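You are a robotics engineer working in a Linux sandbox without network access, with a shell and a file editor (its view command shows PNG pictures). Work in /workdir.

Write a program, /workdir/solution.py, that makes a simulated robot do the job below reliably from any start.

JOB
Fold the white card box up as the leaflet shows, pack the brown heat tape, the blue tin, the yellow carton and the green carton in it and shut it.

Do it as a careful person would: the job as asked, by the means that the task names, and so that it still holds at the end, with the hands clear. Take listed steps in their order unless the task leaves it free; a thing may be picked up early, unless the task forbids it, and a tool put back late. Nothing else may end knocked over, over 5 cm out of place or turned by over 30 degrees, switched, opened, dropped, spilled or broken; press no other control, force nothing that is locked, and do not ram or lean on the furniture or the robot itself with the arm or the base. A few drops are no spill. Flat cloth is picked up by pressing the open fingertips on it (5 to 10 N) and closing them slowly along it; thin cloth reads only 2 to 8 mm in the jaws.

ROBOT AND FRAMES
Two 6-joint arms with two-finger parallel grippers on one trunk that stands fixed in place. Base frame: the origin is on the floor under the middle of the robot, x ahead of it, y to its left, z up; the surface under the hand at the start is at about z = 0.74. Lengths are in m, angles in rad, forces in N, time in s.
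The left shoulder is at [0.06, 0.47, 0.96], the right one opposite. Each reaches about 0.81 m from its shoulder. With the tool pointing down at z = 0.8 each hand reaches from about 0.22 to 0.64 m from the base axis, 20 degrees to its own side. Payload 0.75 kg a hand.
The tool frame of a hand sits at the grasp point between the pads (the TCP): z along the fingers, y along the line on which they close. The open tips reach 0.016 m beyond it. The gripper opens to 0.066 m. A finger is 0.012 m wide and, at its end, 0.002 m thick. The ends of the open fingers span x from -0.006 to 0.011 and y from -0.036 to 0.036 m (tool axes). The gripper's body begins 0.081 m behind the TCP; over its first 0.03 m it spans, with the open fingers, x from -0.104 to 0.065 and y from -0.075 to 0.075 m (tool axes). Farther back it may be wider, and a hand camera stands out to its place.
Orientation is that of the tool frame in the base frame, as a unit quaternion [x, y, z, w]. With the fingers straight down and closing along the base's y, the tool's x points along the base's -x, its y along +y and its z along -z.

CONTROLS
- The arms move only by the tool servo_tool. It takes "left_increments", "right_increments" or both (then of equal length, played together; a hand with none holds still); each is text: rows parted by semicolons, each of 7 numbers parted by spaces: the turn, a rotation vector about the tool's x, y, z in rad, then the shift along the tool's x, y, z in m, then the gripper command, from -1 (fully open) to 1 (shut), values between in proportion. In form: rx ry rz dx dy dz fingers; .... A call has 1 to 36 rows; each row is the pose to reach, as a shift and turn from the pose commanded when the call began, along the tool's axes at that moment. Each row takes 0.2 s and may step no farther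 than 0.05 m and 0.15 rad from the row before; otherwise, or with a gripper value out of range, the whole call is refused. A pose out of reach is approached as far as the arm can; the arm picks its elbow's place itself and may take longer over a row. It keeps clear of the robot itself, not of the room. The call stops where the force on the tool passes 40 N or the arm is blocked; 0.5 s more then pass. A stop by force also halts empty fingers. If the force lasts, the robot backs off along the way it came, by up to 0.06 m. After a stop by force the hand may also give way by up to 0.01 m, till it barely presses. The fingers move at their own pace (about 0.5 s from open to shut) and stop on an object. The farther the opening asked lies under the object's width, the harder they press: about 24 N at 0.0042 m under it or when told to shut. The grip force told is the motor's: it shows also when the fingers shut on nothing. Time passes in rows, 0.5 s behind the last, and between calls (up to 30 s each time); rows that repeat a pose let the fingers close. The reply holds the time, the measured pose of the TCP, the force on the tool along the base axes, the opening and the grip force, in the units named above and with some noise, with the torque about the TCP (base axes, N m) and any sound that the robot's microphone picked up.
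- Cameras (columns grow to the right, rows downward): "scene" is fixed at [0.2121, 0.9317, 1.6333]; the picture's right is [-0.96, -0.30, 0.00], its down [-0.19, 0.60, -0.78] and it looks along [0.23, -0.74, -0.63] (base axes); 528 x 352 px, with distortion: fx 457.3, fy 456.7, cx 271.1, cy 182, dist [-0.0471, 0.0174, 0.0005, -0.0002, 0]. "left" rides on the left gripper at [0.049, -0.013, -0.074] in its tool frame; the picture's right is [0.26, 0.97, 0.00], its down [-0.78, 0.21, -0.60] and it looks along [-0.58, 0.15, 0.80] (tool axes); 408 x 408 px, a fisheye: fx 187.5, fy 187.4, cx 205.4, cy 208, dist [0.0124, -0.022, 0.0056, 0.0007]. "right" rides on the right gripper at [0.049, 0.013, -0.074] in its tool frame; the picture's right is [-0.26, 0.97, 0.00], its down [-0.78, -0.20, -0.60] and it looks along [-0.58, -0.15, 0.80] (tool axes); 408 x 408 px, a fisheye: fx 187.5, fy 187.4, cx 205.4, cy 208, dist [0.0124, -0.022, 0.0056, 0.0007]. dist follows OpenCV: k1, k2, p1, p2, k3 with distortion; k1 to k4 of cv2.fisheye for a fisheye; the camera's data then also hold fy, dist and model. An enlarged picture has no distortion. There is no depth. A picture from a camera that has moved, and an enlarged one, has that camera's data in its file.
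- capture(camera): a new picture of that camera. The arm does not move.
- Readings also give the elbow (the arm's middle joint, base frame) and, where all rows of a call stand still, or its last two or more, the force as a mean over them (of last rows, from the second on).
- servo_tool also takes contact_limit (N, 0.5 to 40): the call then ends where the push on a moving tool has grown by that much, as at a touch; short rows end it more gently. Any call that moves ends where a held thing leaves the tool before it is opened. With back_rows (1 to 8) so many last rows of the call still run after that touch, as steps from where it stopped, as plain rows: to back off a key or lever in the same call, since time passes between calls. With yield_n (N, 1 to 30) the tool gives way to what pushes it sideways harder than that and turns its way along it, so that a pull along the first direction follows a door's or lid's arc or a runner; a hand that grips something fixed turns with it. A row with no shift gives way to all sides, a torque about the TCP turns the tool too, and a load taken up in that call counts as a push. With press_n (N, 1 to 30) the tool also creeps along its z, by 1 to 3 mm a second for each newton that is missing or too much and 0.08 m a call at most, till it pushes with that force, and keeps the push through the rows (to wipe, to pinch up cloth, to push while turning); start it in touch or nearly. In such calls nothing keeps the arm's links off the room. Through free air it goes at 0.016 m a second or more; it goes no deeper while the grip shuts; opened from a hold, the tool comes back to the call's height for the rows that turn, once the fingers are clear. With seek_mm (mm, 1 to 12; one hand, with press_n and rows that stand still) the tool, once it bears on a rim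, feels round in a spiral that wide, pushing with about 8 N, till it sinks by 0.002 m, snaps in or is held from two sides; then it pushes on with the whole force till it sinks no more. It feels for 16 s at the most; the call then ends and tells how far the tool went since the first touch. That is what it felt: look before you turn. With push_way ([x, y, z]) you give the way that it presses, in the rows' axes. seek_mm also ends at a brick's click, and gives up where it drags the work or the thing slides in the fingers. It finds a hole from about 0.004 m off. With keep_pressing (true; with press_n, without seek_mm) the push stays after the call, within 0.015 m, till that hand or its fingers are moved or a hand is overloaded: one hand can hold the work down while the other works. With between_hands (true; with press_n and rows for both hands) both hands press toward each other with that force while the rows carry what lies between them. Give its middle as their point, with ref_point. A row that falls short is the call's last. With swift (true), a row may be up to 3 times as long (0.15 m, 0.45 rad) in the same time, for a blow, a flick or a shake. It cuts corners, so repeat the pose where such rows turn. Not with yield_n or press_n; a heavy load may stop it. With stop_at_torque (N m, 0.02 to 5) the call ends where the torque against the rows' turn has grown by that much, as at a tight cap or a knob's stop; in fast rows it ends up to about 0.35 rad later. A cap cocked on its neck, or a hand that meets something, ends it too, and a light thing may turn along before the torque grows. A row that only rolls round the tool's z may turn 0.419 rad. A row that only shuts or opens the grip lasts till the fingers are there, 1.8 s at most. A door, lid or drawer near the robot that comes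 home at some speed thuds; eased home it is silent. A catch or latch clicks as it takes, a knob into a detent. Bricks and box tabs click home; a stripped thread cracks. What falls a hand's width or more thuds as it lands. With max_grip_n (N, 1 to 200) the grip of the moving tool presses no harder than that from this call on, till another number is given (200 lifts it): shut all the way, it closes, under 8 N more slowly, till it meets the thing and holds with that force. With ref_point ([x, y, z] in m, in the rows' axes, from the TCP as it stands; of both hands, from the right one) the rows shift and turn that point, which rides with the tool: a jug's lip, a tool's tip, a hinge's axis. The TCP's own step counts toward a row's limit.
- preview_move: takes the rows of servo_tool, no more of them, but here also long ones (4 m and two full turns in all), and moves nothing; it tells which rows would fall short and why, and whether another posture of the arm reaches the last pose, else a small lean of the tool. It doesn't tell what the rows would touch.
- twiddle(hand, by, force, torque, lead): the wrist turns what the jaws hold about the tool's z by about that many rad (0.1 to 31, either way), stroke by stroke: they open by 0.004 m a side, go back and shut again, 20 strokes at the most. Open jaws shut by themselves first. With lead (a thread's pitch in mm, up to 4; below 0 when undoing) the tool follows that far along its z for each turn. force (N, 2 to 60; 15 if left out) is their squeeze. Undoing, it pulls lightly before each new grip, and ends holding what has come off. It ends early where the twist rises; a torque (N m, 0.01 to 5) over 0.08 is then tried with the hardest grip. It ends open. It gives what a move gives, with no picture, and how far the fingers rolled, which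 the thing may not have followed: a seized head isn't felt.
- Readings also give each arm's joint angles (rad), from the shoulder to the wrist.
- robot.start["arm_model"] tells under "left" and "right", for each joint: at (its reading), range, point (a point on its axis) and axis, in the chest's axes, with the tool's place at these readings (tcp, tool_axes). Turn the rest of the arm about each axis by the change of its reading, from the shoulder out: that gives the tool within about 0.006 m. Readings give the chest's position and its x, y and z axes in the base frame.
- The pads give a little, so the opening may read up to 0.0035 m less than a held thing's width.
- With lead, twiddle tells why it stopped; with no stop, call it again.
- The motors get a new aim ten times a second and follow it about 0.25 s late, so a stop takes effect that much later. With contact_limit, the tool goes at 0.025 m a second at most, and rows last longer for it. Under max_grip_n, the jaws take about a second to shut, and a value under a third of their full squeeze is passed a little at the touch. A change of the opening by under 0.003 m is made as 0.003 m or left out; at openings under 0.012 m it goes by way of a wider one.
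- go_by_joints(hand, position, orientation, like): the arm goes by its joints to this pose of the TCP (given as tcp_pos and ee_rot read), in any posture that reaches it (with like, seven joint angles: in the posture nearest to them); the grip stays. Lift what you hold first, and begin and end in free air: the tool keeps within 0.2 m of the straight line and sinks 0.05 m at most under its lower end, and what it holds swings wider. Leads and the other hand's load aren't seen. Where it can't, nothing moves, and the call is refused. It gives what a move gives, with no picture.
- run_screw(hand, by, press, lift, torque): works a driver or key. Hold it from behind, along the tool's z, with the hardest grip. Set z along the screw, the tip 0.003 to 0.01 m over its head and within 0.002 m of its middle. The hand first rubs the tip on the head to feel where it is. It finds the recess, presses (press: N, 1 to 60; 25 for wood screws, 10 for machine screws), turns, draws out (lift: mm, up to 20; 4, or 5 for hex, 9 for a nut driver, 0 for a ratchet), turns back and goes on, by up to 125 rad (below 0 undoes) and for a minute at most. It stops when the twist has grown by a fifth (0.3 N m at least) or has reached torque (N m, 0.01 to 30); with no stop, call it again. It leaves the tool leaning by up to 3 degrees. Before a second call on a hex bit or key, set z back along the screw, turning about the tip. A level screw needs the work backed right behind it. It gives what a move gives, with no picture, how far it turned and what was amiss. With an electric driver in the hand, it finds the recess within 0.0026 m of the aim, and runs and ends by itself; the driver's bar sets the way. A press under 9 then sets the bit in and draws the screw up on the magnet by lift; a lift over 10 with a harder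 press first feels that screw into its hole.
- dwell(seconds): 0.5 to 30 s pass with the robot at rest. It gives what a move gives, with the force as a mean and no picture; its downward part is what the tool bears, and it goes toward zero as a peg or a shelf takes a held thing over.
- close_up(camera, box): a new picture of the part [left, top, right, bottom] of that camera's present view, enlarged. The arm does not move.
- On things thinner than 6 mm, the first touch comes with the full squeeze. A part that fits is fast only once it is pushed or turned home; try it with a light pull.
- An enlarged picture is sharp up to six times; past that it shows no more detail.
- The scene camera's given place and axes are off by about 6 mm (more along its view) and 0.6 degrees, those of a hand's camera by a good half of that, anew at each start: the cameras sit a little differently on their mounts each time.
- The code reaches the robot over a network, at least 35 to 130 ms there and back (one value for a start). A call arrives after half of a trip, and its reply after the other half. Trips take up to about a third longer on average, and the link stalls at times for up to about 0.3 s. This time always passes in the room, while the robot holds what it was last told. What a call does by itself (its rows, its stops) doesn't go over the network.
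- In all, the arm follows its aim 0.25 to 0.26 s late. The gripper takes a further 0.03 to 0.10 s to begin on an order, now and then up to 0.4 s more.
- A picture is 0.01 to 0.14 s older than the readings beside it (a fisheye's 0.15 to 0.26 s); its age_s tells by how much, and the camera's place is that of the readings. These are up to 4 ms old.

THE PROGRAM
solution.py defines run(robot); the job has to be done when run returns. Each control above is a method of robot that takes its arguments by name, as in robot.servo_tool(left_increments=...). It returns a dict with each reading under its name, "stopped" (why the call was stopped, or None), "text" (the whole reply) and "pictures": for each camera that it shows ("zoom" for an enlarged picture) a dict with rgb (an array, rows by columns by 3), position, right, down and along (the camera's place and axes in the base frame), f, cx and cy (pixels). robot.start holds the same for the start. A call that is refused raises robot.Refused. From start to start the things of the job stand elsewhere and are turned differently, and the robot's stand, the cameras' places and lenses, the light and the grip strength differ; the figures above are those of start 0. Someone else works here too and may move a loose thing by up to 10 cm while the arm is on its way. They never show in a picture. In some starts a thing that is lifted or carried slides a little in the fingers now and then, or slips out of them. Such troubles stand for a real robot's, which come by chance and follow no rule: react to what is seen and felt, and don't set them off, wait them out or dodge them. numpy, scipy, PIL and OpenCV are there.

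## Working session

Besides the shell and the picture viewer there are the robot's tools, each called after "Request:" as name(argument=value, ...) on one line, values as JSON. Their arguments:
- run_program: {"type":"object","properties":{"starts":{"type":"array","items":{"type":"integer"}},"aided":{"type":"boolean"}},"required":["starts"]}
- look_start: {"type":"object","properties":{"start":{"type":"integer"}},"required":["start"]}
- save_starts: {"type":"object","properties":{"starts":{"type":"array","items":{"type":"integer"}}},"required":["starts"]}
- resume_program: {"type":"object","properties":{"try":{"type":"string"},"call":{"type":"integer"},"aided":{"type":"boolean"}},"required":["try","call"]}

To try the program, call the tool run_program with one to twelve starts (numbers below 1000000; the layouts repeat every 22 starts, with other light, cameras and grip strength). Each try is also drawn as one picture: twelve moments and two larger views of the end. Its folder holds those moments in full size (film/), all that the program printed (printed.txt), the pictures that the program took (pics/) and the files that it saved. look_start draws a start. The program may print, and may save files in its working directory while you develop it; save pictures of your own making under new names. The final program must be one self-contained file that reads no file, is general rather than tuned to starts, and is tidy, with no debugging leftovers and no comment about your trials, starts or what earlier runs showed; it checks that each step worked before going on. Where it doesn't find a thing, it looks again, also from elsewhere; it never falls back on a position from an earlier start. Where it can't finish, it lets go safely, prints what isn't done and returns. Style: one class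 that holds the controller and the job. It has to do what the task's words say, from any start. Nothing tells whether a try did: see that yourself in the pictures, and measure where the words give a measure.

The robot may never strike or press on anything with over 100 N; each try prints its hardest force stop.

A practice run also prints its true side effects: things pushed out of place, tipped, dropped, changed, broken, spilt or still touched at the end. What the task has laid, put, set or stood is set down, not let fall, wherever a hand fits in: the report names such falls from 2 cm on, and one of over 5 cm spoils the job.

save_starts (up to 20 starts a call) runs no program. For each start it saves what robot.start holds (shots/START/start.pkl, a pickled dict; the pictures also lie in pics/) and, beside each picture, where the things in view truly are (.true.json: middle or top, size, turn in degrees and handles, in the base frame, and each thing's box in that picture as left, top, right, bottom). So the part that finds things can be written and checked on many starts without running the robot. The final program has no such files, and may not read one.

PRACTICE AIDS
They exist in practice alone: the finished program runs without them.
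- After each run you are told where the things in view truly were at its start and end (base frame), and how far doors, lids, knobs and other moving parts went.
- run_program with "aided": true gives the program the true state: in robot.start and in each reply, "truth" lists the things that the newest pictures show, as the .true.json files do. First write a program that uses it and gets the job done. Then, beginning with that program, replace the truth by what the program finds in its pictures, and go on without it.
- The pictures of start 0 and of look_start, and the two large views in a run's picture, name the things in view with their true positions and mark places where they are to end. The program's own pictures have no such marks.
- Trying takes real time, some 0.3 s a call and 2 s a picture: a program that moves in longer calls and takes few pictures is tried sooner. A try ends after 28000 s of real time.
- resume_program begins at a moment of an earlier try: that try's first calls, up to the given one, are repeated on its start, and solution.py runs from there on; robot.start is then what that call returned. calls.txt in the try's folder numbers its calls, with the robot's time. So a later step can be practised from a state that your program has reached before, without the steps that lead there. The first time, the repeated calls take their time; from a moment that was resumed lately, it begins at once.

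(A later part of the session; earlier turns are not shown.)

Request:
run_program(starts=[33,34,35,36,37,38,39,41,42,43,46,47], aided=true)

```text
start 33: the program ran to its end; ended at 1171 s after 579 calls; force stops 0; side effects: none; picture: runs/082_start33/film.png
truly, at the start (base frame, m): white card box middle [0.39, 0.095, 0.741], turned 164.0 degrees; brown heat tape middle [0.578, 0.181, 0.748], turned 165.0 degrees; white card box inside top [0.389, 0.093, 0.743], turned 164.0 degrees; blue tin middle [0.586, 0.074, 0.748], turned -9.0 degrees; yellow carton middle [0.542, -0.022, 0.748], turned 124.0 degrees; green carton middle [0.523, -0.118, 0.748], turned -119.0 degrees; white card box lid middle [0.342, -0.075, 0.741], turned to -0.0 degrees (shut 90.0, open 0.0); white card box back wall middle [0.365, 0.008, 0.741], turned to -0.0 degrees (shut 90.0, open 0.0); white card box right lid wing middle [0.254, -0.053, 0.741], turned to 0.0 degrees (shut 90.0, open 0.0); white card box lid flap middle [0.32, -0.153, 0.741], turned to 0.0 degrees (shut 90.0, open 0.0); white card box left lid wing middle [0.429, -0.102, 0.741], turned to 0.0 degrees (shut 90.0, open 0.0); white card box right back ear middle [0.269, 0.035, 0.741], turned to 0.0 degrees (shut 90.0, open 0.0); white card box left back ear middle [0.462, -0.019, 0.741], turned to 0.0 degrees (shut 90.0, open 0.0); white card box right side middle [0.293, 0.122, 0.741], turned to 0.0 degrees (shut 90.0, open 0.0); white card box left side middle [0.487, 0.068, 0.741], turned to 0.0 degrees (shut 90.0, open 0.0); brass thumb nut middle [0.325, -0.313, 0.773], turned -90.0 degrees
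truly, at the end (base frame, m): white card box middle [0.377, 0.075, 0.741], turned 175.0 degrees; white card box inside top [0.377, 0.073, 0.743], turned 175.0 degrees; blue tin middle [0.409, 0.103, 0.751], turned -67.0 degrees; yellow carton middle [0.341, 0.047, 0.751], turned 86.0 degrees; green carton middle [0.404, 0.041, 0.751], turned -96.0 degrees; brass thumb nut middle [0.325, -0.313, 0.773], turned -90.0 degrees; folded pink t-shirt middle [0.451, 0.394, 0.771], turned -89.0 degrees; folded grey t-shirt middle [0.448, 0.397, 0.75], turned -91.0 degrees; foam ring middle [0.367, -0.435, 0.768], turned -90.0 degrees; foam ring middle [0.443, -0.435, 0.768], turned -90.0 degrees; large vacuum sealer middle [0.353, -0.435, 0.758], turned -90.0 degrees; large sealer lid middle [0.456, -0.435, 0.752], turned to 180.0 degrees (shut 0.0, open 180.0); new heater bar middle [0.553, -0.435, 0.746], turned -90.0 degrees; brass thumb nut middle [0.325, -0.557, 0.773], turned -90.0 degrees; new rubber strip middle [0.598, -0.435, 0.747], turned -90.0 degrees; white card box wall top middle [0.382, 0.143, 0.78], turned to 87.8 degrees (shut 90.0, open 0.0)
truly, parts that move: white card box lid turns from 90 (shut) to 0 (open) degrees: -0 at the start, -0.2 to 93 on the way, 92.8 at the end; white card box back wall turns from 90 (shut) to 0 (open) degrees: -0 at the start, -0.4 to 90.8 on the way, 86.9 at the end; white card box right lid wing turns from 90 (shut) to 0 (open) degrees: 0 at the start, 0 to 172 on the way, 89.7 at the end; white card box lid flap turns from 90 (shut) to 0 (open) degrees: 0 at the start, 0 to 130.8 on the way, 86.1 at the end; white card box left lid wing turns from 90 (shut) to 0 (open) degrees: 0 at the start, 0 to 172 on the way, 96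 at the end; white card box right back ear turns from 90 (shut) to 0 (open) degrees: 0 at the start, -31.2 to 163.8 on the way, 89.6 at the end; white card box left back ear turns from 90 (shut) to 0 (open) degrees: 0 at the start, -27.8 to 167.8 on the way, 91.3 at the end; white card box right side turns from 90 (shut) to 0 (open) degrees: 0 at the start, 0 to 147.2 on the way, 88.7 at the end

start 34: the program ran to its end; ended at 470 s after 239 calls; force stops 0; side effects: spares box back is still touched; picture: runs/082_start34/film.png
truly, at the start (base frame, m): white card box middle [0.415, 0.065, 0.741], turned -174.0 degrees; brown heat tape middle [0.593, 0.211, 0.748], turned -105.0 degrees; white card box inside top [0.415, 0.063, 0.743], turned -174.0 degrees; blue tin middle [0.602, 0.139, 0.748], turned -97.0 degrees; yellow carton middle [0.584, 0.072, 0.748], turned -9.0 degrees; green carton middle [0.594, -0.055, 0.748], turned -77.0 degrees; white card box right lid wing middle [0.342, -0.122, 0.741], turned to 0.0 degrees (shut 90.0, open 0.0); white card box right back ear middle [0.324, -0.035, 0.741], turned to 0.0 degrees (shut 90.0, open 0.0); white card box lid middle [0.433, -0.111, 0.741], turned to 0.0 degrees (shut 90.0, open 0.0); white card box back wall middle [0.424, -0.026, 0.741], turned to -0.0 degrees (shut 90.0, open 0.0); white card box lid flap middle [0.441, -0.191, 0.741], turned to 0.0 degrees (shut 90.0, open 0.0); white card box inner wall middle [0.402, 0.199, 0.741], turned to 0.0 degrees (shut 90.0, open 0.0); white card box wall top middle [0.404, 0.177, 0.741], turned to 0.0 degrees (shut 90.0, open 0.0); brass thumb nut middle [0.375, -0.313, 0.773], turned -90.0 degrees; white card box front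 wall middle [0.406, 0.155, 0.741], turned to -0.0 degrees (shut 90.0, open 0.0); white card box right front ear middle [0.306, 0.146, 0.741], turned to 0.0 degrees (shut 90.0, open 0.0)
truly, at the end (base frame, m): white card box middle [0.38, 0.064, 0.742], turned 179.0 degrees; brown heat tape middle [0.593, 0.211, 0.748], turned -105.0 degrees; white card box inside top [0.38, 0.062, 0.743], turned 179.0 degrees; blue tin middle [0.602, 0.139, 0.748], turned -97.0 degrees; yellow carton middle [0.584, 0.072, 0.748], turned -9.0 degrees; green carton middle [0.594, -0.055, 0.748], turned -77.0 degrees; white card box back wall middle [0.379, -0.027, 0.741], turned to -0.0 degrees (shut 90.0, open 0.0); white card box right back ear middle [0.318, -0.004, 0.762], turned to 88.8 degrees (shut 90.0, open 0.0); white card box left back ear middle [0.443, -0.006, 0.765], turned to 88.3 degrees (shut 90.0, open 0.0); white card box right side middle [0.297, 0.064, 0.761], turned to 85.7 degrees (shut 90.0, open 0.0); white card box right front ear middle [0.321, 0.132, 0.762], turned to 90.5 degrees (shut 90.0, open 0.0); white card box lid middle [0.378, -0.113, 0.742], turned to 0.2 degrees (shut 90.0, open 0.0); white card box right lid wing middle [0.286, -0.114, 0.742], turned to 0.2 degrees (shut 90.0, open 0.0); white card box left lid wing middle [0.469, -0.116, 0.742], turned to 0.3 degrees (shut 90.0, open 0.0); white card box left side middle [0.465, 0.062, 0.76], turned to 77.0 degrees (shut 90.0, open 0.0); white card box front wall middle [0.381, 0.154, 0.742], turned to -0.0 degrees (shut 90.0, open 0.0)
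truly, parts that move: white card box right lid wing turns from 90 (shut) to 0 (open) degrees: 0 at the start, 0 to 0.2 on the way, 0.2 at the end; white card box right back ear turns from 90 (shut) to 0 (open) degrees: 0 at the start, -27.8 to 162.2 on the way, 88.8 at the end; white card box lid turns from 90 (shut) to 0 (open) degrees: 0 at the start, -0.2 to 0.2 on the way, 0.2 at the end; white card box back wall turns from 90 (shut) to 0 (open) degrees: -0 at the start, -0.3 to 0.3 on the way, -0 at the end; white card box lid flap turns from 90 (shut) to 0 (open) degrees: 0 at the start, 0 to 0.4 on the way, 0.3 at the end; white card box inner wall turns from 90 (shut) to 0 (open) degrees: 0 at the start, 0 to 0 on the way, -0 at the end; white card box wall top turns from 90 (shut) to 0 (open) degrees: 0 at the start, 0 to 0.6 on the way, 0.6 at the end; white card box front wall turns from 90 (shut) to 0 (open) degrees: -0 at the start, -0.1 to 0.4 on the way, -0 at the end
FAIL stage 2 Trouble('squaring the side- panel did not work')

start 35: the program ran to its end; ended at 1276 s after 642 calls; force stops 0; side effects: none; picture: runs/082_start35/film.png
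truly, at the start (base frame, m): white card box middle [0.352, 0.128, 0.741], turned 172.0 degrees; brown heat tape middle [0.521, 0.224, 0.748], turned 13.0 degrees; white card box inside top [0.352, 0.126, 0.743], turned 172.0 degrees; blue tin middle [0.553, 0.105, 0.748], turned -129.0 degrees; yellow carton middle [0.51, -0.017, 0.748], turned 174.0 degrees; green carton middle [0.525, -0.091, 0.748], turned -91.0 degrees; white card box lid middle [0.328, -0.047, 0.741], turned to 0.0 degrees (shut 90.0, open 0.0); white card box left lid wing middle [0.418, -0.061, 0.741], turned to 0.0 degrees (shut 90.0, open 0.0); white card box lid flap middle [0.318, -0.127, 0.741], turned to 0.0 degrees (shut 90.0, open 0.0); white card box back wall middle [0.34, 0.038, 0.741], turned to -0.0 degrees (shut 90.0, open 0.0); white card box right lid wing middle [0.238, -0.037, 0.741], turned to 0.0 degrees (shut 90.0, open 0.0); white card box left back ear middle [0.44, 0.025, 0.741], turned to 0.0 degrees (shut 90.0, open 0.0); white card box right back ear middle [0.241, 0.053, 0.741], turned to 0.0 degrees (shut 90.0, open 0.0); folded pink t-shirt middle [0.401, 0.394, 0.771], turned -89.0 degrees; white card box inner wall middle [0.371, 0.262, 0.741], turned to 0.0 degrees (shut 90.0, open 0.0); white card box wall top middle [0.368, 0.24, 0.741], turned to 0.0 degrees (shut 90.0, open 0.0)
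truly, at the end (base frame, m): white card box middle [0.381, 0.054, 0.741], turned 174.0 degrees; brown heat tape middle [0.399, 0.106, 0.766], turned -7.0 degrees; white card box inside top [0.381, 0.052, 0.743], turned 174.0 degrees; blue tin middle [0.553, 0.105, 0.748], turned -129.0 degrees; yellow carton middle [0.54, -0.013, 0.748], turned 172.0 degrees; green carton middle [0.552, -0.09, 0.748], turned -90.0 degrees; folded pink t-shirt middle [0.401, 0.394, 0.771], turned -89.0 degrees; folded grey t-shirt middle [0.398, 0.397, 0.75], turned -91.0 degrees; white card box left lid wing middle [0.439, -0.11, 0.809], turned to 95.5 degrees (shut 90.0, open 0.0); white card box left back ear middle [0.433, -0.021, 0.761], turned to 89.5 degrees (shut 90.0, open 0.0); white card box left side middle [0.462, 0.045, 0.761], turned to 88.7 degrees (shut 90.0, open 0.0); white card box lid flap middle [0.357, -0.16, 0.845], turned to 69.2 degrees (shut 90.0, open 0.0); white card box lid middle [0.363, -0.106, 0.796], turned to -0.6 degrees (shut 90.0, open 0.0); white card box back wall middle [0.371, -0.034, 0.752], turned to 31.7 degrees (shut 90.0, open 0.0); white card box left front ear middle [0.447, 0.115, 0.761], turned to 89.5 degrees (shut 90.0, open 0.0); leaflet middle [0.709, 0.085, 0.873], turned -90.0 degrees
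truly, parts that move: white card box lid turns from 90 (shut) to 0 (open) degrees: 0 at the start, -0.6 to 7 on the way, -0.6 at the end; white card box left lid wing turns from 90 (shut) to 0 (open) degrees: 0 at the start, -0.5 to 172 on the way, 95.5 at the end; white card box lid flap turns from 90 (shut) to 0 (open) degrees: 0 at the start, 0 to 129.2 on the way, 69.2 at the end; white card box back wall turns from 90 (shut) to 0 (open) degrees: -0 at the start, -0.4 to 33.2 on the way, 31.7 at the end; white card box right lid wing turns from 90 (shut) to 0 (open) degrees: 0 at the start, 0 to 172 on the way, 90.8 at the end; white card box left back ear turns from 90 (shut) to 0 (open) degrees: 0 at the start, -28.2 to 164.3 on the way, 89.5 at the end; white card box right back ear turns from 90 (shut) to 0 (open) degrees: 0 at the start, -38 to 163.5 on the way, 88.7 at the end; white card box inner wall turns from 90 (shut) to 0 (open) degrees: 0 at the start, -0.2 to 112.2 on the way, 92.6 at the end
packing the brown heat tape: stopped in row 15 (left hand): the held thing left the tool; the commanded pose is now the measured one
packing the brown heat tape: it is not in the fingers
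FAIL stage 5 Trouble('the brown heat tape cannot be found')

start 36: the program ran to its end; ended at 1217 s after 609 calls; force stops 0; side effects: none; picture: runs/082_start36/film.png
truly, at the start (base frame, m): white card box middle [0.32, 0.108, 0.741], turned 172.0 degrees; brown heat tape middle [0.491, 0.253, 0.748], turned 155.0 degrees; white card box inside top [0.32, 0.106, 0.743], turned 172.0 degrees; blue tin middle [0.564, 0.161, 0.748], turned 60.0 degrees; yellow carton middle [0.554, 0.002, 0.748], turned -92.0 degrees; green carton middle [0.494, -0.068, 0.748], turned -92.0 degrees; folded pink t-shirt middle [0.401, 0.444, 0.771], turned -89.0 degrees; white card box left lid wing middle [0.386, -0.082, 0.741], turned to 0.0 degrees (shut 90.0, open 0.0); white card box lid middle [0.296, -0.067, 0.741], turned to -0.0 degrees (shut 90.0, open 0.0); folded grey t-shirt middle [0.398, 0.447, 0.75], turned -91.0 degrees; white card box back wall middle [0.308, 0.018, 0.741], turned to -0.0 degrees (shut 90.0, open 0.0); white card box left back ear middle [0.407, 0.005, 0.741], turned to 0.0 degrees (shut 90.0, open 0.0); white card box lid flap middle [0.285, -0.147, 0.741], turned to 0.0 degrees (shut 90.0, open 0.0); white card box right lid wing middle [0.205, -0.057, 0.741], turned to 0.0 degrees (shut 90.0, open 0.0); white card box left side middle [0.42, 0.094, 0.741], turned to 0.0 degrees (shut 90.0, open 0.0); white card box right back ear middle [0.208, 0.032, 0.741], turned to 0.0 degrees (shut 90.0, open 0.0)
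truly, at the end (base frame, m): white card box middle [0.387, 0.07, 0.741], turned 174.0 degrees; white card box inside top [0.387, 0.068, 0.743], turned 174.0 degrees; yellow carton middle [0.353, 0.042, 0.751], turned -96.0 degrees; green carton middle [0.417, 0.037, 0.751], turned -97.0 degrees; folded pink t-shirt middle [0.401, 0.444, 0.771], turned -89.0 degrees; foam ring middle [0.393, -0.385, 0.768], turned -90.0 degrees; folded grey t-shirt middle [0.398, 0.447, 0.75], turned -91.0 degrees; foam ring middle [0.317, -0.385, 0.768], turned -90.0 degrees; large sealer lid middle [0.406, -0.385, 0.752], turned to 180.0 degrees (shut 0.0, open 180.0); large vacuum sealer middle [0.303, -0.385, 0.758], turned -90.0 degrees; brass thumb nut middle [0.275, -0.263, 0.773], turned -90.0 degrees; new heater bar middle [0.503, -0.385, 0.746], turned -90.0 degrees; new rubber strip middle [0.548, -0.385, 0.747], turned -90.0 degrees; brass thumb nut middle [0.275, -0.507, 0.773], turned -90.0 degrees; white card box wall top middle [0.395, 0.138, 0.78], turned to 88.0 degrees (shut 90.0, open 0.0); white card box front wall middle [0.395, 0.141, 0.761], turned to 89.2 degrees (shut 90.0, open 0.0)
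truly, parts that move: white card box left lid wing turns from 90 (shut) to 0 (open) degrees: 0 at the start, 0 to 172 on the way, 95.1 at the end; white card box lid turns from 90 (shut) to 0 (open) degrees: -0 at the start, -0.4 to 93.2 on the way, 93.2 at the end; white card box back wall turns from 90 (shut) to 0 (open) degrees: -0 at the start, -0.3 to 91 on the way, 86.7 at the end; white card box left back ear turns from 90 (shut) to 0 (open) degrees: 0 at the start, -28 to 163.4 on the way, 89.4 at the end; white card box lid flap turns from 90 (shut) to 0 (open) degrees: 0 at the start, 0 to 132.3 on the way, 85.9 at the end; white card box right lid wing turns from 90 (shut) to 0 (open) degrees: 0 at the start, 0 to 172 on the way, 89.8 at the end; white card box left side turns from 90 (shut) to 0 (open) degrees: 0 at the start, 0 to 146 on the way, 88.9 at the end; white card box right back ear turns from 90 (shut) to 0 (open) degrees: 0 at the start, -26.6 to 163.3 on the way, 89.2 at the end
lifting the wing- panel: the box is not where it was

start 37: the program ran to its end; ended at 435 s after 215 calls; force stops 0; side effects: spares box back is still touched; picture: runs/082_start37/film.png
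truly, at the start (base frame, m): white card box middle [0.371, 0.103, 0.741], turned 162.0 degrees; brown heat tape middle [0.555, 0.273, 0.748], turned -93.0 degrees; white card box inside top [0.371, 0.101, 0.743], turned 162.0 degrees; blue tin middle [0.602, 0.161, 0.748], turned 115.0 degrees; yellow carton middle [0.576, 0.048, 0.748], turned -33.0 degrees; green carton middle [0.516, -0.056, 0.748], turned 12.0 degrees; white card box inner wall middle [0.413, 0.232, 0.741], turned to 0.0 degrees (shut 90.0, open 0.0); white card box wall top middle [0.406, 0.211, 0.741], turned to 0.0 degrees (shut 90.0, open 0.0); white card box front wall middle [0.399, 0.19, 0.741], turned to -0.0 degrees (shut 90.0, open 0.0); white card box right front ear middle [0.304, 0.221, 0.741], turned to 0.0 degrees (shut 90.0, open 0.0); white card box lid middle [0.317, -0.065, 0.741], turned to -0.0 degrees (shut 90.0, open 0.0); white card box left front ear middle [0.495, 0.16, 0.741], turned to 0.0 degrees (shut 90.0, open 0.0); white card box back wall middle [0.343, 0.017, 0.741], turned to -0.0 degrees (shut 90.0, open 0.0); white card box right side middle [0.276, 0.134, 0.741], turned to 0.0 degrees (shut 90.0, open 0.0); white card box left lid wing middle [0.403, -0.095, 0.741], turned to 0.0 degrees (shut 90.0, open 0.0); white card box left back ear middle [0.439, -0.013, 0.741], turned to 0.0 degrees (shut 90.0, open 0.0)
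truly, at the end (base frame, m): white card box middle [0.373, 0.065, 0.741], turned 175.0 degrees; brown heat tape middle [0.555, 0.273, 0.748], turned -93.0 degrees; white card box inside top [0.373, 0.064, 0.743], turned 175.0 degrees; blue tin middle [0.602, 0.161, 0.748], turned 115.0 degrees; yellow carton middle [0.576, 0.048, 0.748], turned -33.0 degrees; green carton middle [0.551, -0.056, 0.748], turned 12.0 degrees; white card box back wall middle [0.366, -0.025, 0.741], turned to -0.1 degrees (shut 90.0, open 0.0); white card box right back ear middle [0.307, 0.002, 0.762], turned to 90.0 degrees (shut 90.0, open 0.0); white card box right side middle [0.29, 0.072, 0.761], turned to 85.4 degrees (shut 90.0, open 0.0); white card box left back ear middle [0.432, -0.008, 0.765], turned to 90.0 degrees (shut 90.0, open 0.0); white card box right front ear middle [0.319, 0.138, 0.762], turned to 90.1 degrees (shut 90.0, open 0.0); white card box lid middle [0.359, -0.11, 0.742], turned to 0.3 degrees (shut 90.0, open 0.0); white card box right lid wing middle [0.268, -0.105, 0.742], turned to 0.2 degrees (shut 90.0, open 0.0); white card box left lid wing middle [0.45, -0.12, 0.742], turned to 0.3 degrees (shut 90.0, open 0.0); white card box left side middle [0.459, 0.059, 0.76], turned to 77.1 degrees (shut 90.0, open 0.0); white card box front wall middle [0.381, 0.156, 0.742], turned to -0.0 degrees (shut 90.0, open 0.0)
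truly, parts that move: white card box inner wall turns from 90 (shut) to 0 (open) degrees: 0 at the start, 0 to 0 on the way, -0 at the end; white card box wall top turns from 90 (shut) to 0 (open) degrees: 0 at the start, 0 to 0.7 on the way, 0.6 at the end; white card box front wall turns from 90 (shut) to 0 (open) degrees: -0 at the start, -0.1 to 0.2 on the way, -0 at the end; white card box right front ear turns from 90 (shut) to 0 (open) degrees: 0 at the start, -26.7 to 164.3 on the way, 90.1 at the end; white card box lid turns from 90 (shut) to 0 (open) degrees: -0 at the start, -0.2 to 0.3 on the way, 0.3 at the end; white card box left front ear turns from 90 (shut) to 0 (open) degrees: 0 at the start, -28 to 163.8 on the way, 90 at the end; white card box back wall turns from 90 (shut) to 0 (open) degrees: -0 at the start, -0.1 to 0.3 on the way, -0.1 at the end; white card box right side turns from 90 (shut) to 0 (open) degrees: 0 at the start, 0 to 145.5 on the way, 85.4 at the end
FAIL stage 2 Trouble('squaring the side- panel did not work')

start 38: the program ran to its end; ended at 471 s after 243 calls; force stops 0; side effects: spares box back is still touched; picture: runs/082_start38/film.png
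truly, at the start (base frame, m): white card box middle [0.417, 0.006, 0.741], turned 173.0 degrees; brown heat tape middle [0.547, 0.214, 0.748], turned 53.0 degrees; white card box inside top [0.417, 0.004, 0.743], turned 173.0 degrees; blue tin middle [0.606, 0.084, 0.748], turned 15.0 degrees; yellow carton middle [0.585, -0.102, 0.748], turned 39.0 degrees; green carton middle [0.579, -0.197, 0.748], turned 28.0 degrees; white card box inner wall middle [0.434, 0.14, 0.741], turned to 0.0 degrees (shut 90.0, open 0.0); white card box wall top middle [0.431, 0.118, 0.741], turned to 0.0 degrees (shut 90.0, open 0.0); white card box front wall middle [0.428, 0.096, 0.741], turned to -0.0 degrees (shut 90.0, open 0.0); white card box right front ear middle [0.329, 0.109, 0.741], turned to 0.0 degrees (shut 90.0, open 0.0); white card box left front ear middle [0.528, 0.084, 0.741], turned to 0.0 degrees (shut 90.0, open 0.0); white card box right side middle [0.317, 0.018, 0.741], turned to 0.0 degrees (shut 90.0, open 0.0); white card box right lid wing middle [0.304, -0.16, 0.741], turned to 0.0 degrees (shut 90.0, open 0.0); folded pink t-shirt middle [0.451, 0.394, 0.771], turned -89.0 degrees; brass thumb nut middle [0.325, -0.313, 0.773], turned -90.0 degrees; white card box right back ear middle [0.306, -0.071, 0.741], turned to 0.0 degrees (shut 90.0, open 0.0)
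truly, at the end (base frame, m): white card box middle [0.387, 0.053, 0.741], turned 174.0 degrees; brown heat tape middle [0.547, 0.214, 0.748], turned 53.0 degrees; white card box inside top [0.386, 0.051, 0.743], turned 174.0 degrees; blue tin middle [0.606, 0.084, 0.748], turned 15.0 degrees; yellow carton middle [0.585, -0.102, 0.748], turned 39.0 degrees; green carton middle [0.579, -0.197, 0.748], turned 28.0 degrees; white card box back wall middle [0.377, -0.037, 0.741], turned to -0.0 degrees (shut 90.0, open 0.0); white card box right back ear middle [0.319, -0.009, 0.762], turned to 89.6 degrees (shut 90.0, open 0.0); white card box left back ear middle [0.444, -0.022, 0.765], turned to 88.7 degrees (shut 90.0, open 0.0); white card box right side middle [0.304, 0.061, 0.761], turned to 85.6 degrees (shut 90.0, open 0.0); white card box right front ear middle [0.334, 0.127, 0.762], turned to 89.9 degrees (shut 90.0, open 0.0); white card box lid middle [0.369, -0.122, 0.742], turned to 0.3 degrees (shut 90.0, open 0.0); white card box right lid wing middle [0.278, -0.116, 0.742], turned to 0.3 degrees (shut 90.0, open 0.0); white card box left lid wing middle [0.459, -0.134, 0.742], turned to 0.2 degrees (shut 90.0, open 0.0); white card box left side middle [0.472, 0.044, 0.76], turned to 75.5 degrees (shut 90.0, open 0.0); white card box front wall middle [0.396, 0.143, 0.742], turned to -0.0 degrees (shut 90.0, open 0.0)
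truly, parts that move: white card box inner wall turns from 90 (shut) to 0 (open) degrees: 0 at the start, 0 to 0 on the way, -0 at the end; white card box wall top turns from 90 (shut) to 0 (open) degrees: 0 at the start, 0 to 0.5 on the way, 0.5 at the end; white card box front wall turns from 90 (shut) to 0 (open) degrees: -0 at the start, -0.1 to 0.2 on the way, -0 at the end; white card box right front ear turns from 90 (shut) to 0 (open) degrees: 0 at the start, -27.1 to 163.8 on the way, 89.9 at the end; white card box left front ear turns from 90 (shut) to 0 (open) degrees: 0 at the start, -27.9 to 167.8 on the way, 92.6 at the end; white card box right side turns from 90 (shut) to 0 (open) degrees: 0 at the start, 0 to 145.6 on the way, 85.6 at the end; white card box right lid wing turns from 90 (shut) to 0 (open) degrees: 0 at the start, 0 to 0.3 on the way, 0.3 at the end; white card box right back ear turns from 90 (shut) to 0 (open) degrees: 0 at the start, -27 to 162.9 on the way, 89.6 at the end
FAIL stage 2 Trouble('squaring the side- panel did not work')

start 39: the program ran to its end; ended at 284 s after 133 calls; force stops 0; side effects: none; picture: runs/082_start39/film.png
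truly, at the start (base frame, m): white card box middle [0.327, 0.089, 0.741], turned 143.0 degrees; brown heat tape middle [0.541, 0.21, 0.748], turned -47.0 degrees; white card box inside top [0.326, 0.087, 0.743], turned 143.0 degrees; blue tin middle [0.561, 0.11, 0.748], turned -15.0 degrees; yellow carton middle [0.554, 0.027, 0.748], turned -128.0 degrees; green carton middle [0.501, -0.15, 0.748], turned -54.0 degrees; folded pink t-shirt middle [0.401, 0.394, 0.771], turned -89.0 degrees; white card box left lid wing middle [0.291, -0.109, 0.741], turned to 0.0 degrees (shut 90.0, open 0.0); white card box left back ear middle [0.352, -0.044, 0.741], turned to 0.0 degrees (shut 90.0, open 0.0); folded grey t-shirt middle [0.398, 0.397, 0.75], turned -91.0 degrees; white card box lid middle [0.22, -0.051, 0.741], turned to -0.0 degrees (shut 90.0, open 0.0); white card box back wall middle [0.272, 0.017, 0.741], turned to -0.0 degrees (shut 90.0, open 0.0); white card box left side middle [0.407, 0.028, 0.741], turned to 0.0 degrees (shut 90.0, open 0.0); white card box inner wall middle [0.409, 0.196, 0.741], turned to 0.0 degrees (shut 90.0, open 0.0); white card box lid flap middle [0.171, -0.116, 0.741], turned to 0.0 degrees (shut 90.0, open 0.0); brass thumb nut middle [0.275, -0.313, 0.773], turned -90.0 degrees
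truly, at the end (base frame, m): white card box middle [0.328, 0.091, 0.742], turned 143.0 degrees; brown heat tape middle [0.541, 0.21, 0.748], turned -47.0 degrees; white card box inside top [0.327, 0.09, 0.743], turned 143.0 degrees; blue tin middle [0.561, 0.11, 0.748], turned -15.0 degrees; yellow carton middle [0.554, 0.027, 0.748], turned -128.0 degrees; green carton middle [0.539, -0.144, 0.748], turned -54.0 degrees; folded pink t-shirt middle [0.401, 0.394, 0.771], turned -89.0 degrees; folded grey t-shirt middle [0.398, 0.397, 0.75], turned -91.0 degrees; brass thumb nut middle [0.275, -0.313, 0.773], turned -90.0 degrees; foam ring middle [0.393, -0.435, 0.768], turned -90.0 degrees; foam ring middle [0.317, -0.435, 0.768], turned -90.0 degrees; large sealer lid middle [0.406, -0.435, 0.752], turned to 180.0 degrees (shut 0.0, open 180.0); large vacuum sealer middle [0.303, -0.435, 0.758], turned -90.0 degrees; new heater bar middle [0.503, -0.435, 0.746], turned -90.0 degrees; white card box right front ear middle [0.304, 0.225, 0.742], turned to 0.0 degrees (shut 90.0, open 0.0); new rubber strip middle [0.548, -0.435, 0.747], turned -90.0 degrees
truly, parts that move: white card box left lid wing turns from 90 (shut) to 0 (open) degrees: 0 at the start, 0 to 0 on the way, -0 at the end; white card box left back ear turns from 90 (shut) to 0 (open) degrees: 0 at the start, 0 to 0 on the way, 0 at the end; white card box lid turns from 90 (shut) to 0 (open) degrees: -0 at the start, -0 to 0.1 on the way, 0 at the end; white card box back wall turns from 90 (shut) to 0 (open) degrees: -0 at the start, -0 to -0 on the way, -0 at the end; white card box left side turns from 90 (shut) to 0 (open) degrees: 0 at the start, 0 to 0 on the way, 0 at the end; white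 card box inner wall turns from 90 (shut) to 0 (open) degrees: 0 at the start, 0 to 0 on the way, -0 at the end; white card box lid flap turns from 90 (shut) to 0 (open) degrees: 0 at the start, 0 to 0 on the way, -0 at the end; large sealer lid turns from 0 (shut) to 180 (open) degrees: 180 at the start, 180 to 180 on the way, 180 at the end
sliding the box: a move fell short
sliding the box: a move fell short
sliding the box: a move fell short
sliding the box: a move fell short
sliding the box: a move fell short
sliding the box: a move fell short
FAIL stage 0 Trouble('sliding the box did not work')

start 41: the program ran to its end; ended at 1457 s after 676 calls; force stops 0; side effects: none; picture: runs/082_start41/film.png
truly, at the start (base frame, m): white card box middle [0.384, 0.063, 0.741], turned 175.0 degrees; brown heat tape middle [0.638, 0.34, 0.748], turned -9.0 degrees; white card box inside top [0.384, 0.061, 0.743], turned 175.0 degrees; blue tin middle [0.532, 0.215, 0.748], turned 147.0 degrees; yellow carton middle [0.556, 0.033, 0.748], turned 67.0 degrees; green carton middle [0.542, -0.163, 0.748], turned 3.0 degrees; white card box back wall middle [0.375, -0.028, 0.741], turned to -0.0 degrees (shut 90.0, open 0.0); white card box lid middle [0.367, -0.113, 0.741], turned to 0.0 degrees (shut 90.0, open 0.0); white card box right back ear middle [0.276, -0.018, 0.741], turned to 0.0 degrees (shut 90.0, open 0.0); white card box right lid wing middle [0.277, -0.107, 0.741], turned to 0.0 degrees (shut 90.0, open 0.0); white card box left lid wing middle [0.458, -0.124, 0.741], turned to 0.0 degrees (shut 90.0, open 0.0); white card box left back ear middle [0.475, -0.036, 0.741], turned to 0.0 degrees (shut 90.0, open 0.0); white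 card box lid flap middle [0.36, -0.193, 0.741], turned to 0.0 degrees (shut 90.0, open 0.0); white card box right side middle [0.284, 0.072, 0.741], turned to 0.0 degrees (shut 90.0, open 0.0); brass thumb nut middle [0.275, -0.263, 0.773], turned -90.0 degrees; white card box left side middle [0.484, 0.053, 0.741], turned to 0.0 degrees (shut 90.0, open 0.0)
truly, at the end (base frame, m): white card box middle [0.383, 0.071, 0.741], turned 175.0 degrees; white card box inside top [0.383, 0.069, 0.743], turned 175.0 degrees; yellow carton middle [0.348, 0.045, 0.751], turned 85.0 degrees; green carton middle [0.413, 0.041, 0.751], turned 84.0 degrees; folded pink t-shirt middle [0.401, 0.444, 0.771], turned -89.0 degrees; foam ring middle [0.393, -0.385, 0.768], turned -90.0 degrees; folded grey t-shirt middle [0.398, 0.447, 0.75], turned -91.0 degrees; foam ring middle [0.317, -0.385, 0.768], turned -90.0 degrees; large sealer lid middle [0.406, -0.385, 0.752], turned to 180.0 degrees (shut 0.0, open 180.0); large vacuum sealer middle [0.303, -0.385, 0.758], turned -90.0 degrees; brass thumb nut middle [0.275, -0.263, 0.773], turned -90.0 degrees; new heater bar middle [0.503, -0.385, 0.746], turned -90.0 degrees; new rubber strip middle [0.548, -0.385, 0.747], turned -90.0 degrees; brass thumb nut middle [0.275, -0.507, 0.773], turned -90.0 degrees; white card box wall top middle [0.39, 0.139, 0.78], turned to 87.4 degrees (shut 90.0, open 0.0); white card box front wall middle [0.39, 0.142, 0.761], turned to 89.2 degrees (shut 90.0, open 0.0)
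truly, parts that move: white card box back wall turns from 90 (shut) to 0 (open) degrees: -0 at the start, -0.4 to 91.3 on the way, 86.6 at the end; white card box lid turns from 90 (shut) to 0 (open) degrees: 0 at the start, -2.5 to 92.7 on the way, 92.7 at the end; white card box right back ear turns from 90 (shut) to 0 (open) degrees: 0 at the start, -27.9 to 164.9 on the way, 89.4 at the end; white card box right lid wing turns from 90 (shut) to 0 (open) degrees: 0 at the start, 0 to 172 on the way, 90.6 at the end; white card box left lid wing turns from 90 (shut) to 0 (open) degrees: 0 at the start, 0 to 172 on the way, 96.8 at the end; white card box left back ear turns from 90 (shut) to 0 (open) degrees: 0 at the start, -31.1 to 166.6 on the way, 89.2 at the end; white card box lid flap turns from 90 (shut) to 0 (open) degrees: 0 at the start, 0 to 135.3 on the way, 86.3 at the end; white card box right side turns from 90 (shut) to 0 (open) degrees: 0 at the start, 0 to 146.3 on the way, 88.7 at the end
shutting the lid: it has sprung open
shutting the lid: the left hand cannot reach a place
shutting the lid: the left hand cannot reach a place

start 42: the program ran to its end; ended at 1181 s after 566 calls; force stops 0; side effects: none; picture: runs/082_start42/film.png
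truly, at the start (base frame, m): white card box middle [0.44, 0.133, 0.741], turned 170.0 degrees; brown heat tape middle [0.61, 0.216, 0.748], turned -148.0 degrees; white card box inside top [0.44, 0.132, 0.743], turned 170.0 degrees; blue tin middle [0.605, 0.127, 0.748], turned -100.0 degrees; yellow carton middle [0.585, -0.074, 0.748], turned 180.0 degrees; green carton middle [0.542, -0.164, 0.748], turned -42.0 degrees; white card box lid flap middle [0.395, -0.12, 0.741], turned to 0.0 degrees (shut 90.0, open 0.0); white card box right lid wing middle [0.319, -0.027, 0.741], turned to 0.0 degrees (shut 90.0, open 0.0); white card box lid middle [0.409, -0.04, 0.741], turned to 0.0 degrees (shut 90.0, open 0.0); white card box right front ear middle [0.357, 0.241, 0.741], turned to 0.0 degrees (shut 90.0, open 0.0); white card box front wall middle [0.455, 0.223, 0.741], turned to -0.0 degrees (shut 90.0, open 0.0); white card box wall top middle [0.459, 0.245, 0.741], turned to 0.0 degrees (shut 90.0, open 0.0); white card box inner wall middle [0.463, 0.266, 0.741], turned to 0.0 degrees (shut 90.0, open 0.0); white card box right side middle [0.341, 0.151, 0.741], turned to 0.0 degrees (shut 90.0, open 0.0); folded pink t-shirt middle [0.451, 0.394, 0.771], turned -89.0 degrees; white card box right back ear middle [0.325, 0.062, 0.741], turned to 0.0 degrees (shut 90.0, open 0.0)
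truly, at the end (base frame, m): white card box middle [0.385, 0.074, 0.741], turned 174.0 degrees; white card box inside top [0.385, 0.072, 0.743], turned 174.0 degrees; yellow carton middle [0.352, 0.047, 0.751], turned -96.0 degrees; green carton middle [0.412, 0.04, 0.751], turned -95.0 degrees; brass thumb nut middle [0.325, -0.313, 0.773], turned -90.0 degrees; folded pink t-shirt middle [0.451, 0.394, 0.771], turned -89.0 degrees; folded grey t-shirt middle [0.448, 0.398, 0.75], turned -91.0 degrees; foam ring middle [0.367, -0.435, 0.768], turned -90.0 degrees; foam ring middle [0.443, -0.435, 0.768], turned -90.0 degrees; large vacuum sealer middle [0.353, -0.435, 0.758], turned -90.0 degrees; large sealer lid middle [0.456, -0.435, 0.752], turned to 180.0 degrees (shut 0.0, open 180.0); new heater bar middle [0.553, -0.435, 0.746], turned -90.0 degrees; new rubber strip middle [0.598, -0.435, 0.747], turned -90.0 degrees; white card box wall top middle [0.392, 0.142, 0.78], turned to 88.1 degrees (shut 90.0, open 0.0); white card box front wall middle [0.392, 0.145, 0.761], turned to 89.2 degrees (shut 90.0, open 0.0); white card box lid flap middle [0.391, 0.133, 0.772], turned to 87.6 degrees (shut 90.0, open 0.0)
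truly, parts that move: white card box lid flap turns from 90 (shut) to 0 (open) degrees: 0 at the start, 0 to 130.6 on the way, 87.6 at the end; white card box right lid wing turns from 90 (shut) to 0 (open) degrees: 0 at the start, 0 to 172 on the way, 89.6 at the end; white card box lid turns from 90 (shut) to 0 (open) degrees: 0 at the start, -0.2 to 90.7 on the way, 90.6 at the end; white card box right front ear turns from 90 (shut) to 0 (open) degrees: 0 at the start, -30.7 to 163.2 on the way, 89.5 at the end; white card box front wall turns from 90 (shut) to 0 (open) degrees: -0 at the start, -0.2 to 90.7 on the way, 89.2 at the end; white card box wall top turns from 90 (shut) to 0 (open) degrees: 0 at the start, 0 to 97.6 on the way, 88.1 at the end; white card box inner wall turns from 90 (shut) to 0 (open) degrees: 0 at the start, 0 to 108.4 on the way, 90.9 at the end; white card box right side turns from 90 (shut) to 0 (open) degrees: 0 at the start, 0 to 147.1 on the way, 88.8 at the end

start 43: the program ran to its end; ended at 1316 s after 656 calls; force stops 0; side effects: none; picture: runs/082_start43/film.png
truly, at the start (base frame, m): white card box middle [0.418, 0.12, 0.741], turned 166.0 degrees; brown heat tape middle [0.607, 0.108, 0.748], turned -92.0 degrees; white card box inside top [0.417, 0.118, 0.743], turned 166.0 degrees; blue tin middle [0.586, 0.038, 0.748], turned -105.0 degrees; yellow carton middle [0.495, -0.154, 0.748], turned -140.0 degrees; green carton middle [0.587, -0.13, 0.748], turned 71.0 degrees; white card box lid flap middle [0.354, -0.13, 0.741], turned to 0.0 degrees (shut 90.0, open 0.0); white card box right front ear middle [0.343, 0.234, 0.741], turned to 0.0 degrees (shut 90.0, open 0.0);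 white card box lid middle [0.374, -0.051, 0.741], turned to 0.0 degrees (shut 90.0, open 0.0); white card box right lid wing middle [0.285, -0.031, 0.741], turned to 0.0 degrees (shut 90.0, open 0.0); white card box right side middle [0.32, 0.145, 0.741], turned to 0.0 degrees (shut 90.0, open 0.0); white card box front wall middle [0.44, 0.208, 0.741], turned to -0.0 degrees (shut 90.0, open 0.0); white card box wall top middle [0.446, 0.229, 0.741], turned to 0.0 degrees (shut 90.0, open 0.0); white card box inner wall middle [0.451, 0.251, 0.741], turned to 0.0 degrees (shut 90.0, open 0.0); white card box left lid wing middle [0.462, -0.076, 0.741], turned to 0.0 degrees (shut 90.0, open 0.0); white card box back wall middle [0.395, 0.032, 0.741], turned to -0.0 degrees (shut 90.0, open 0.0)
truly, at the end (base frame, m): white card box middle [0.378, 0.076, 0.741], turned 175.0 degrees; brown heat tape middle [0.352, 0.107, 0.751], turned -131.0 degrees; white card box inside top [0.378, 0.075, 0.743], turned 175.0 degrees; blue tin middle [0.412, 0.101, 0.751], turned -153.0 degrees; yellow carton middle [0.341, 0.047, 0.751], turned -95.0 degrees; green carton middle [0.408, 0.044, 0.751], turned 85.0 degrees; brass thumb nut middle [0.325, -0.313, 0.773], turned -90.0 degrees; folded pink t-shirt middle [0.451, 0.394, 0.771], turned -89.0 degrees; folded grey t-shirt middle [0.448, 0.397, 0.75], turned -91.0 degrees; foam ring middle [0.367, -0.435, 0.768], turned -90.0 degrees; foam ring middle [0.443, -0.435, 0.768], turned -90.0 degrees; large vacuum sealer middle [0.353, -0.435, 0.758], turned -90.0 degrees; large sealer lid middle [0.456, -0.435, 0.752], turned to 180.0 degrees (shut 0.0, open 180.0); new heater bar middle [0.553, -0.435, 0.746], turned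 -90.0 degrees; new rubber strip middle [0.598, -0.435, 0.747], turned -90.0 degrees; white card box wall top middle [0.384, 0.145, 0.78], turned to 86.8 degrees (shut 90.0, open 0.0)
truly, parts that move: white card box lid flap turns from 90 (shut) to 0 (open) degrees: 0 at the start, 0 to 126.6 on the way, 86 at the end; white card box right front ear turns from 90 (shut) to 0 (open) degrees: 0 at the start, -35.4 to 166 on the way, 89.5 at the end; white card box lid turns from 90 (shut) to 0 (open) degrees: 0 at the start, -0.2 to 93.1 on the way, 93.1 at the end; white card box right lid wing turns from 90 (shut) to 0 (open) degrees: 0 at the start, 0 to 169.2 on the way, 90.1 at the end; white card box right side turns from 90 (shut) to 0 (open) degrees: 0 at the start, 0 to 148.1 on the way, 88.6 at the end; white card box front wall turns from 90 (shut) to 0 (open) degrees: -0 at the start, -0.1 to 90.8 on the way, 89.2 at the end; white card box wall top turns from 90 (shut) to 0 (open) degrees: 0 at the start, 0 to 97.4 on the way, 86.8 at the end; white card box inner wall turns from 90 (shut) to 0 (open) degrees: 0 at the start, 0 to 109.8 on the way, 92.1 at the end

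start 46: the program ran to its end; ended at 815 s after 409 calls; force stops 0; side effects: none; picture: runs/082_start46/film.png
truly, at the start (base frame, m): white card box middle [0.352, 0.134, 0.741], turned 164.0 degrees; brown heat tape middle [0.574, 0.191, 0.748], turned -129.0 degrees; white card box inside top [0.352, 0.132, 0.743], turned 164.0 degrees; blue tin middle [0.549, 0.085, 0.748], turned -55.0 degrees; yellow carton middle [0.557, -0.015, 0.748], turned -149.0 degrees; green carton middle [0.562, -0.1, 0.748], turned 28.0 degrees; white card box lid middle [0.303, -0.035, 0.741], turned to 0.0 degrees (shut 90.0, open 0.0); white card box inner wall middle [0.39, 0.264, 0.741], turned to 0.0 degrees (shut 90.0, open 0.0); white card box wall top middle [0.384, 0.243, 0.741], turned to 0.0 degrees (shut 90.0, open 0.0); white card box lid flap middle [0.281, -0.113, 0.741], turned to 0.0 degrees (shut 90.0, open 0.0); white card box front wall middle [0.377, 0.221, 0.741], turned to -0.0 degrees (shut 90.0, open 0.0); white card box right lid wing middle [0.215, -0.013, 0.741], turned to 0.0 degrees (shut 90.0, open 0.0); white card box right front ear middle [0.281, 0.25, 0.741], turned to 0.0 degrees (shut 90.0, open 0.0); white card box left lid wing middle [0.39, -0.063, 0.741], turned to 0.0 degrees (shut 90.0, open 0.0); folded pink t-shirt middle [0.401, 0.444, 0.771], turned -89.0 degrees; white card box back wall middle [0.327, 0.047, 0.741], turned to -0.0 degrees (shut 90.0, open 0.0)
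truly, at the end (base frame, m): white card box middle [0.397, 0.113, 0.742], turned -177.0 degrees; brown heat tape middle [0.574, 0.191, 0.748], turned -129.0 degrees; white card box inside top [0.397, 0.112, 0.743], turned -177.0 degrees; blue tin middle [0.569, 0.088, 0.748], turned -55.0 degrees; yellow carton middle [0.557, -0.015, 0.748], turned -149.0 degrees; green carton middle [0.562, -0.1, 0.748], turned 28.0 degrees; white card box right lid wing middle [0.317, -0.07, 0.742], turned to 0.9 degrees (shut 90.0, open 0.0); white card box lid middle [0.408, -0.062, 0.741], turned to 0.0 degrees (shut 90.0, open 0.0); white card box lid flap middle [0.413, -0.143, 0.742], turned to 0.5 degrees (shut 90.0, open 0.0); folded pink t-shirt middle [0.401, 0.444, 0.771], turned -89.0 degrees; white card box right back ear middle [0.341, 0.042, 0.761], turned to 89.3 degrees (shut 90.0, open 0.0); white card box back wall middle [0.403, 0.023, 0.742], turned to -0.0 degrees (shut 90.0, open 0.0); folded grey t-shirt middle [0.398, 0.447, 0.75], turned -91.0 degrees; brass thumb nut middle [0.275, -0.263, 0.773], turned -90.0 degrees; white card box left lid wing middle [0.499, -0.06, 0.742], turned to 0.7 degrees (shut 90.0, open 0.0); white card box left back ear middle [0.461, 0.05, 0.761], turned to 91.9 degrees (shut 90.0, open 0.0)
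truly, parts that move: white card box lid turns from 90 (shut) to 0 (open) degrees: 0 at the start, -0.3 to 0.2 on the way, 0 at the end; white card box inner wall turns from 90 (shut) to 0 (open) degrees: 0 at the start, 0 to 110.8 on the way, 90.2 at the end; white card box wall top turns from 90 (shut) to 0 (open) degrees: 0 at the start, 0 to 93.6 on the way, 88.7 at the end; white card box lid flap turns from 90 (shut) to 0 (open) degrees: 0 at the start, 0 to 0.5 on the way, 0.5 at the end; white card box front wall turns from 90 (shut) to 0 (open) degrees: -0 at the start, -0.2 to 90.8 on the way, 89.2 at the end; white card box right lid wing turns from 90 (shut) to 0 (open) degrees: 0 at the start, -0.1 to 14 on the way, 0.9 at the end; white card box right front ear turns from 90 (shut) to 0 (open) degrees: 0 at the start, -39.6 to 165.8 on the way, 89.5 at the end; white card box left lid wing turns from 90 (shut) to 0 (open) degrees: 0 at the start, 0 to 0.7 on the way, 0.7 at the end
FAIL stage 4 Trouble('lifting the wing- panel did not work')

start 47: the program ran to its end; ended at 1214 s after 597 calls; force stops 0; side effects: none; picture: runs/082_start47/film.png
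truly, at the start (base frame, m): white card box middle [0.328, 0.158, 0.741], turned -169.0 degrees; brown heat tape middle [0.544, 0.258, 0.748], turned -73.0 degrees; white card box inside top [0.328, 0.157, 0.743], turned -169.0 degrees; blue tin middle [0.514, 0.136, 0.748], turned -29.0 degrees; yellow carton middle [0.548, 0.042, 0.748], turned 96.0 degrees; green carton middle [0.522, -0.089, 0.748], turned 74.0 degrees; folded pink t-shirt middle [0.401, 0.444, 0.771], turned -89.0 degrees; folded grey t-shirt middle [0.398, 0.448, 0.75], turned -91.0 degrees; white card box left front ear middle [0.408, 0.268, 0.741], turned to 0.0 degrees (shut 90.0, open 0.0); white card box inner wall middle [0.301, 0.291, 0.741], turned to 0.0 degrees (shut 90.0, open 0.0); white card box wall top middle [0.305, 0.269, 0.741], turned to 0.0 degrees (shut 90.0, open 0.0); white card box front wall middle [0.31, 0.247, 0.741], turned to -0.0 degrees (shut 90.0, open 0.0); white card box left side middle [0.426, 0.178, 0.741], turned to 0.0 degrees (shut 90.0, open 0.0); white card box right lid wing middle [0.274, -0.035, 0.741], turned to 0.0 degrees (shut 90.0, open 0.0); white card box lid middle [0.363, -0.014, 0.741], turned to 0.0 degrees (shut 90.0, open 0.0); white card box right back ear middle [0.247, 0.05, 0.741], turned to 0.0 degrees (shut 90.0, open 0.0)
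truly, at the end (base frame, m): white card box inside top [0.377, 0.069, 0.743], turned 175.0 degrees; yellow carton middle [0.345, 0.042, 0.751], turned 85.0 degrees; green carton middle [0.407, 0.039, 0.751], turned 84.0 degrees; folded pink t-shirt middle [0.401, 0.444, 0.771], turned -89.0 degrees; foam ring middle [0.393, -0.385, 0.768], turned -90.0 degrees; folded grey t-shirt middle [0.398, 0.448, 0.75], turned -91.0 degrees; foam ring middle [0.317, -0.385, 0.768], turned -90.0 degrees; large sealer lid middle [0.406, -0.385, 0.752], turned to 180.0 degrees (shut 0.0, open 180.0); large vacuum sealer middle [0.303, -0.385, 0.758], turned -90.0 degrees; brass thumb nut middle [0.275, -0.263, 0.773], turned -90.0 degrees; new heater bar middle [0.503, -0.385, 0.746], turned -90.0 degrees; new rubber strip middle [0.548, -0.385, 0.747], turned -90.0 degrees; white card box wall top middle [0.384, 0.139, 0.78], turned to 87.4 degrees (shut 90.0, open 0.0); white card box front wall middle [0.384, 0.142, 0.761], turned to 89.2 degrees (shut 90.0, open 0.0); white card box inner wall middle [0.383, 0.135, 0.761], turned to 91.5 degrees (shut 90.0, open 0.0); white card box lid flap middle [0.383, 0.131, 0.765], turned to 85.8 degrees (shut 90.0, open 0.0)
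truly, parts that move: white card box left front ear turns from 90 (shut) to 0 (open) degrees: 0 at the start, -30.5 to 169.7 on the way, 89.5 at the end; white card box inner wall turns from 90 (shut) to 0 (open) degrees: 0 at the start, 0 to 109.5 on the way, 91.5 at the end; white card box wall top turns from 90 (shut) to 0 (open) degrees: 0 at the start, 0 to 97.5 on the way, 87.4 at the end; white card box front wall turns from 90 (shut) to 0 (open) degrees: -0 at the start, -0.2 to 90.8 on the way, 89.2 at the end; white card box left side turns from 90 (shut) to 0 (open) degrees: 0 at the start, 0 to 147 on the way, 88.9 at the end; white card box right lid wing turns from 90 (shut) to 0 (open) degrees: 0 at the start, 0 to 172 on the way, 90.7 at the end; white card box lid turns from 90 (shut) to 0 (open) degrees: 0 at the start, -0.2 to 93.4 on the way, 93.4 at the end; white card box right back ear turns from 90 (shut) to 0 (open) degrees: 0 at the start, -27.9 to 164.3 on the way, 89.2 at the end
```

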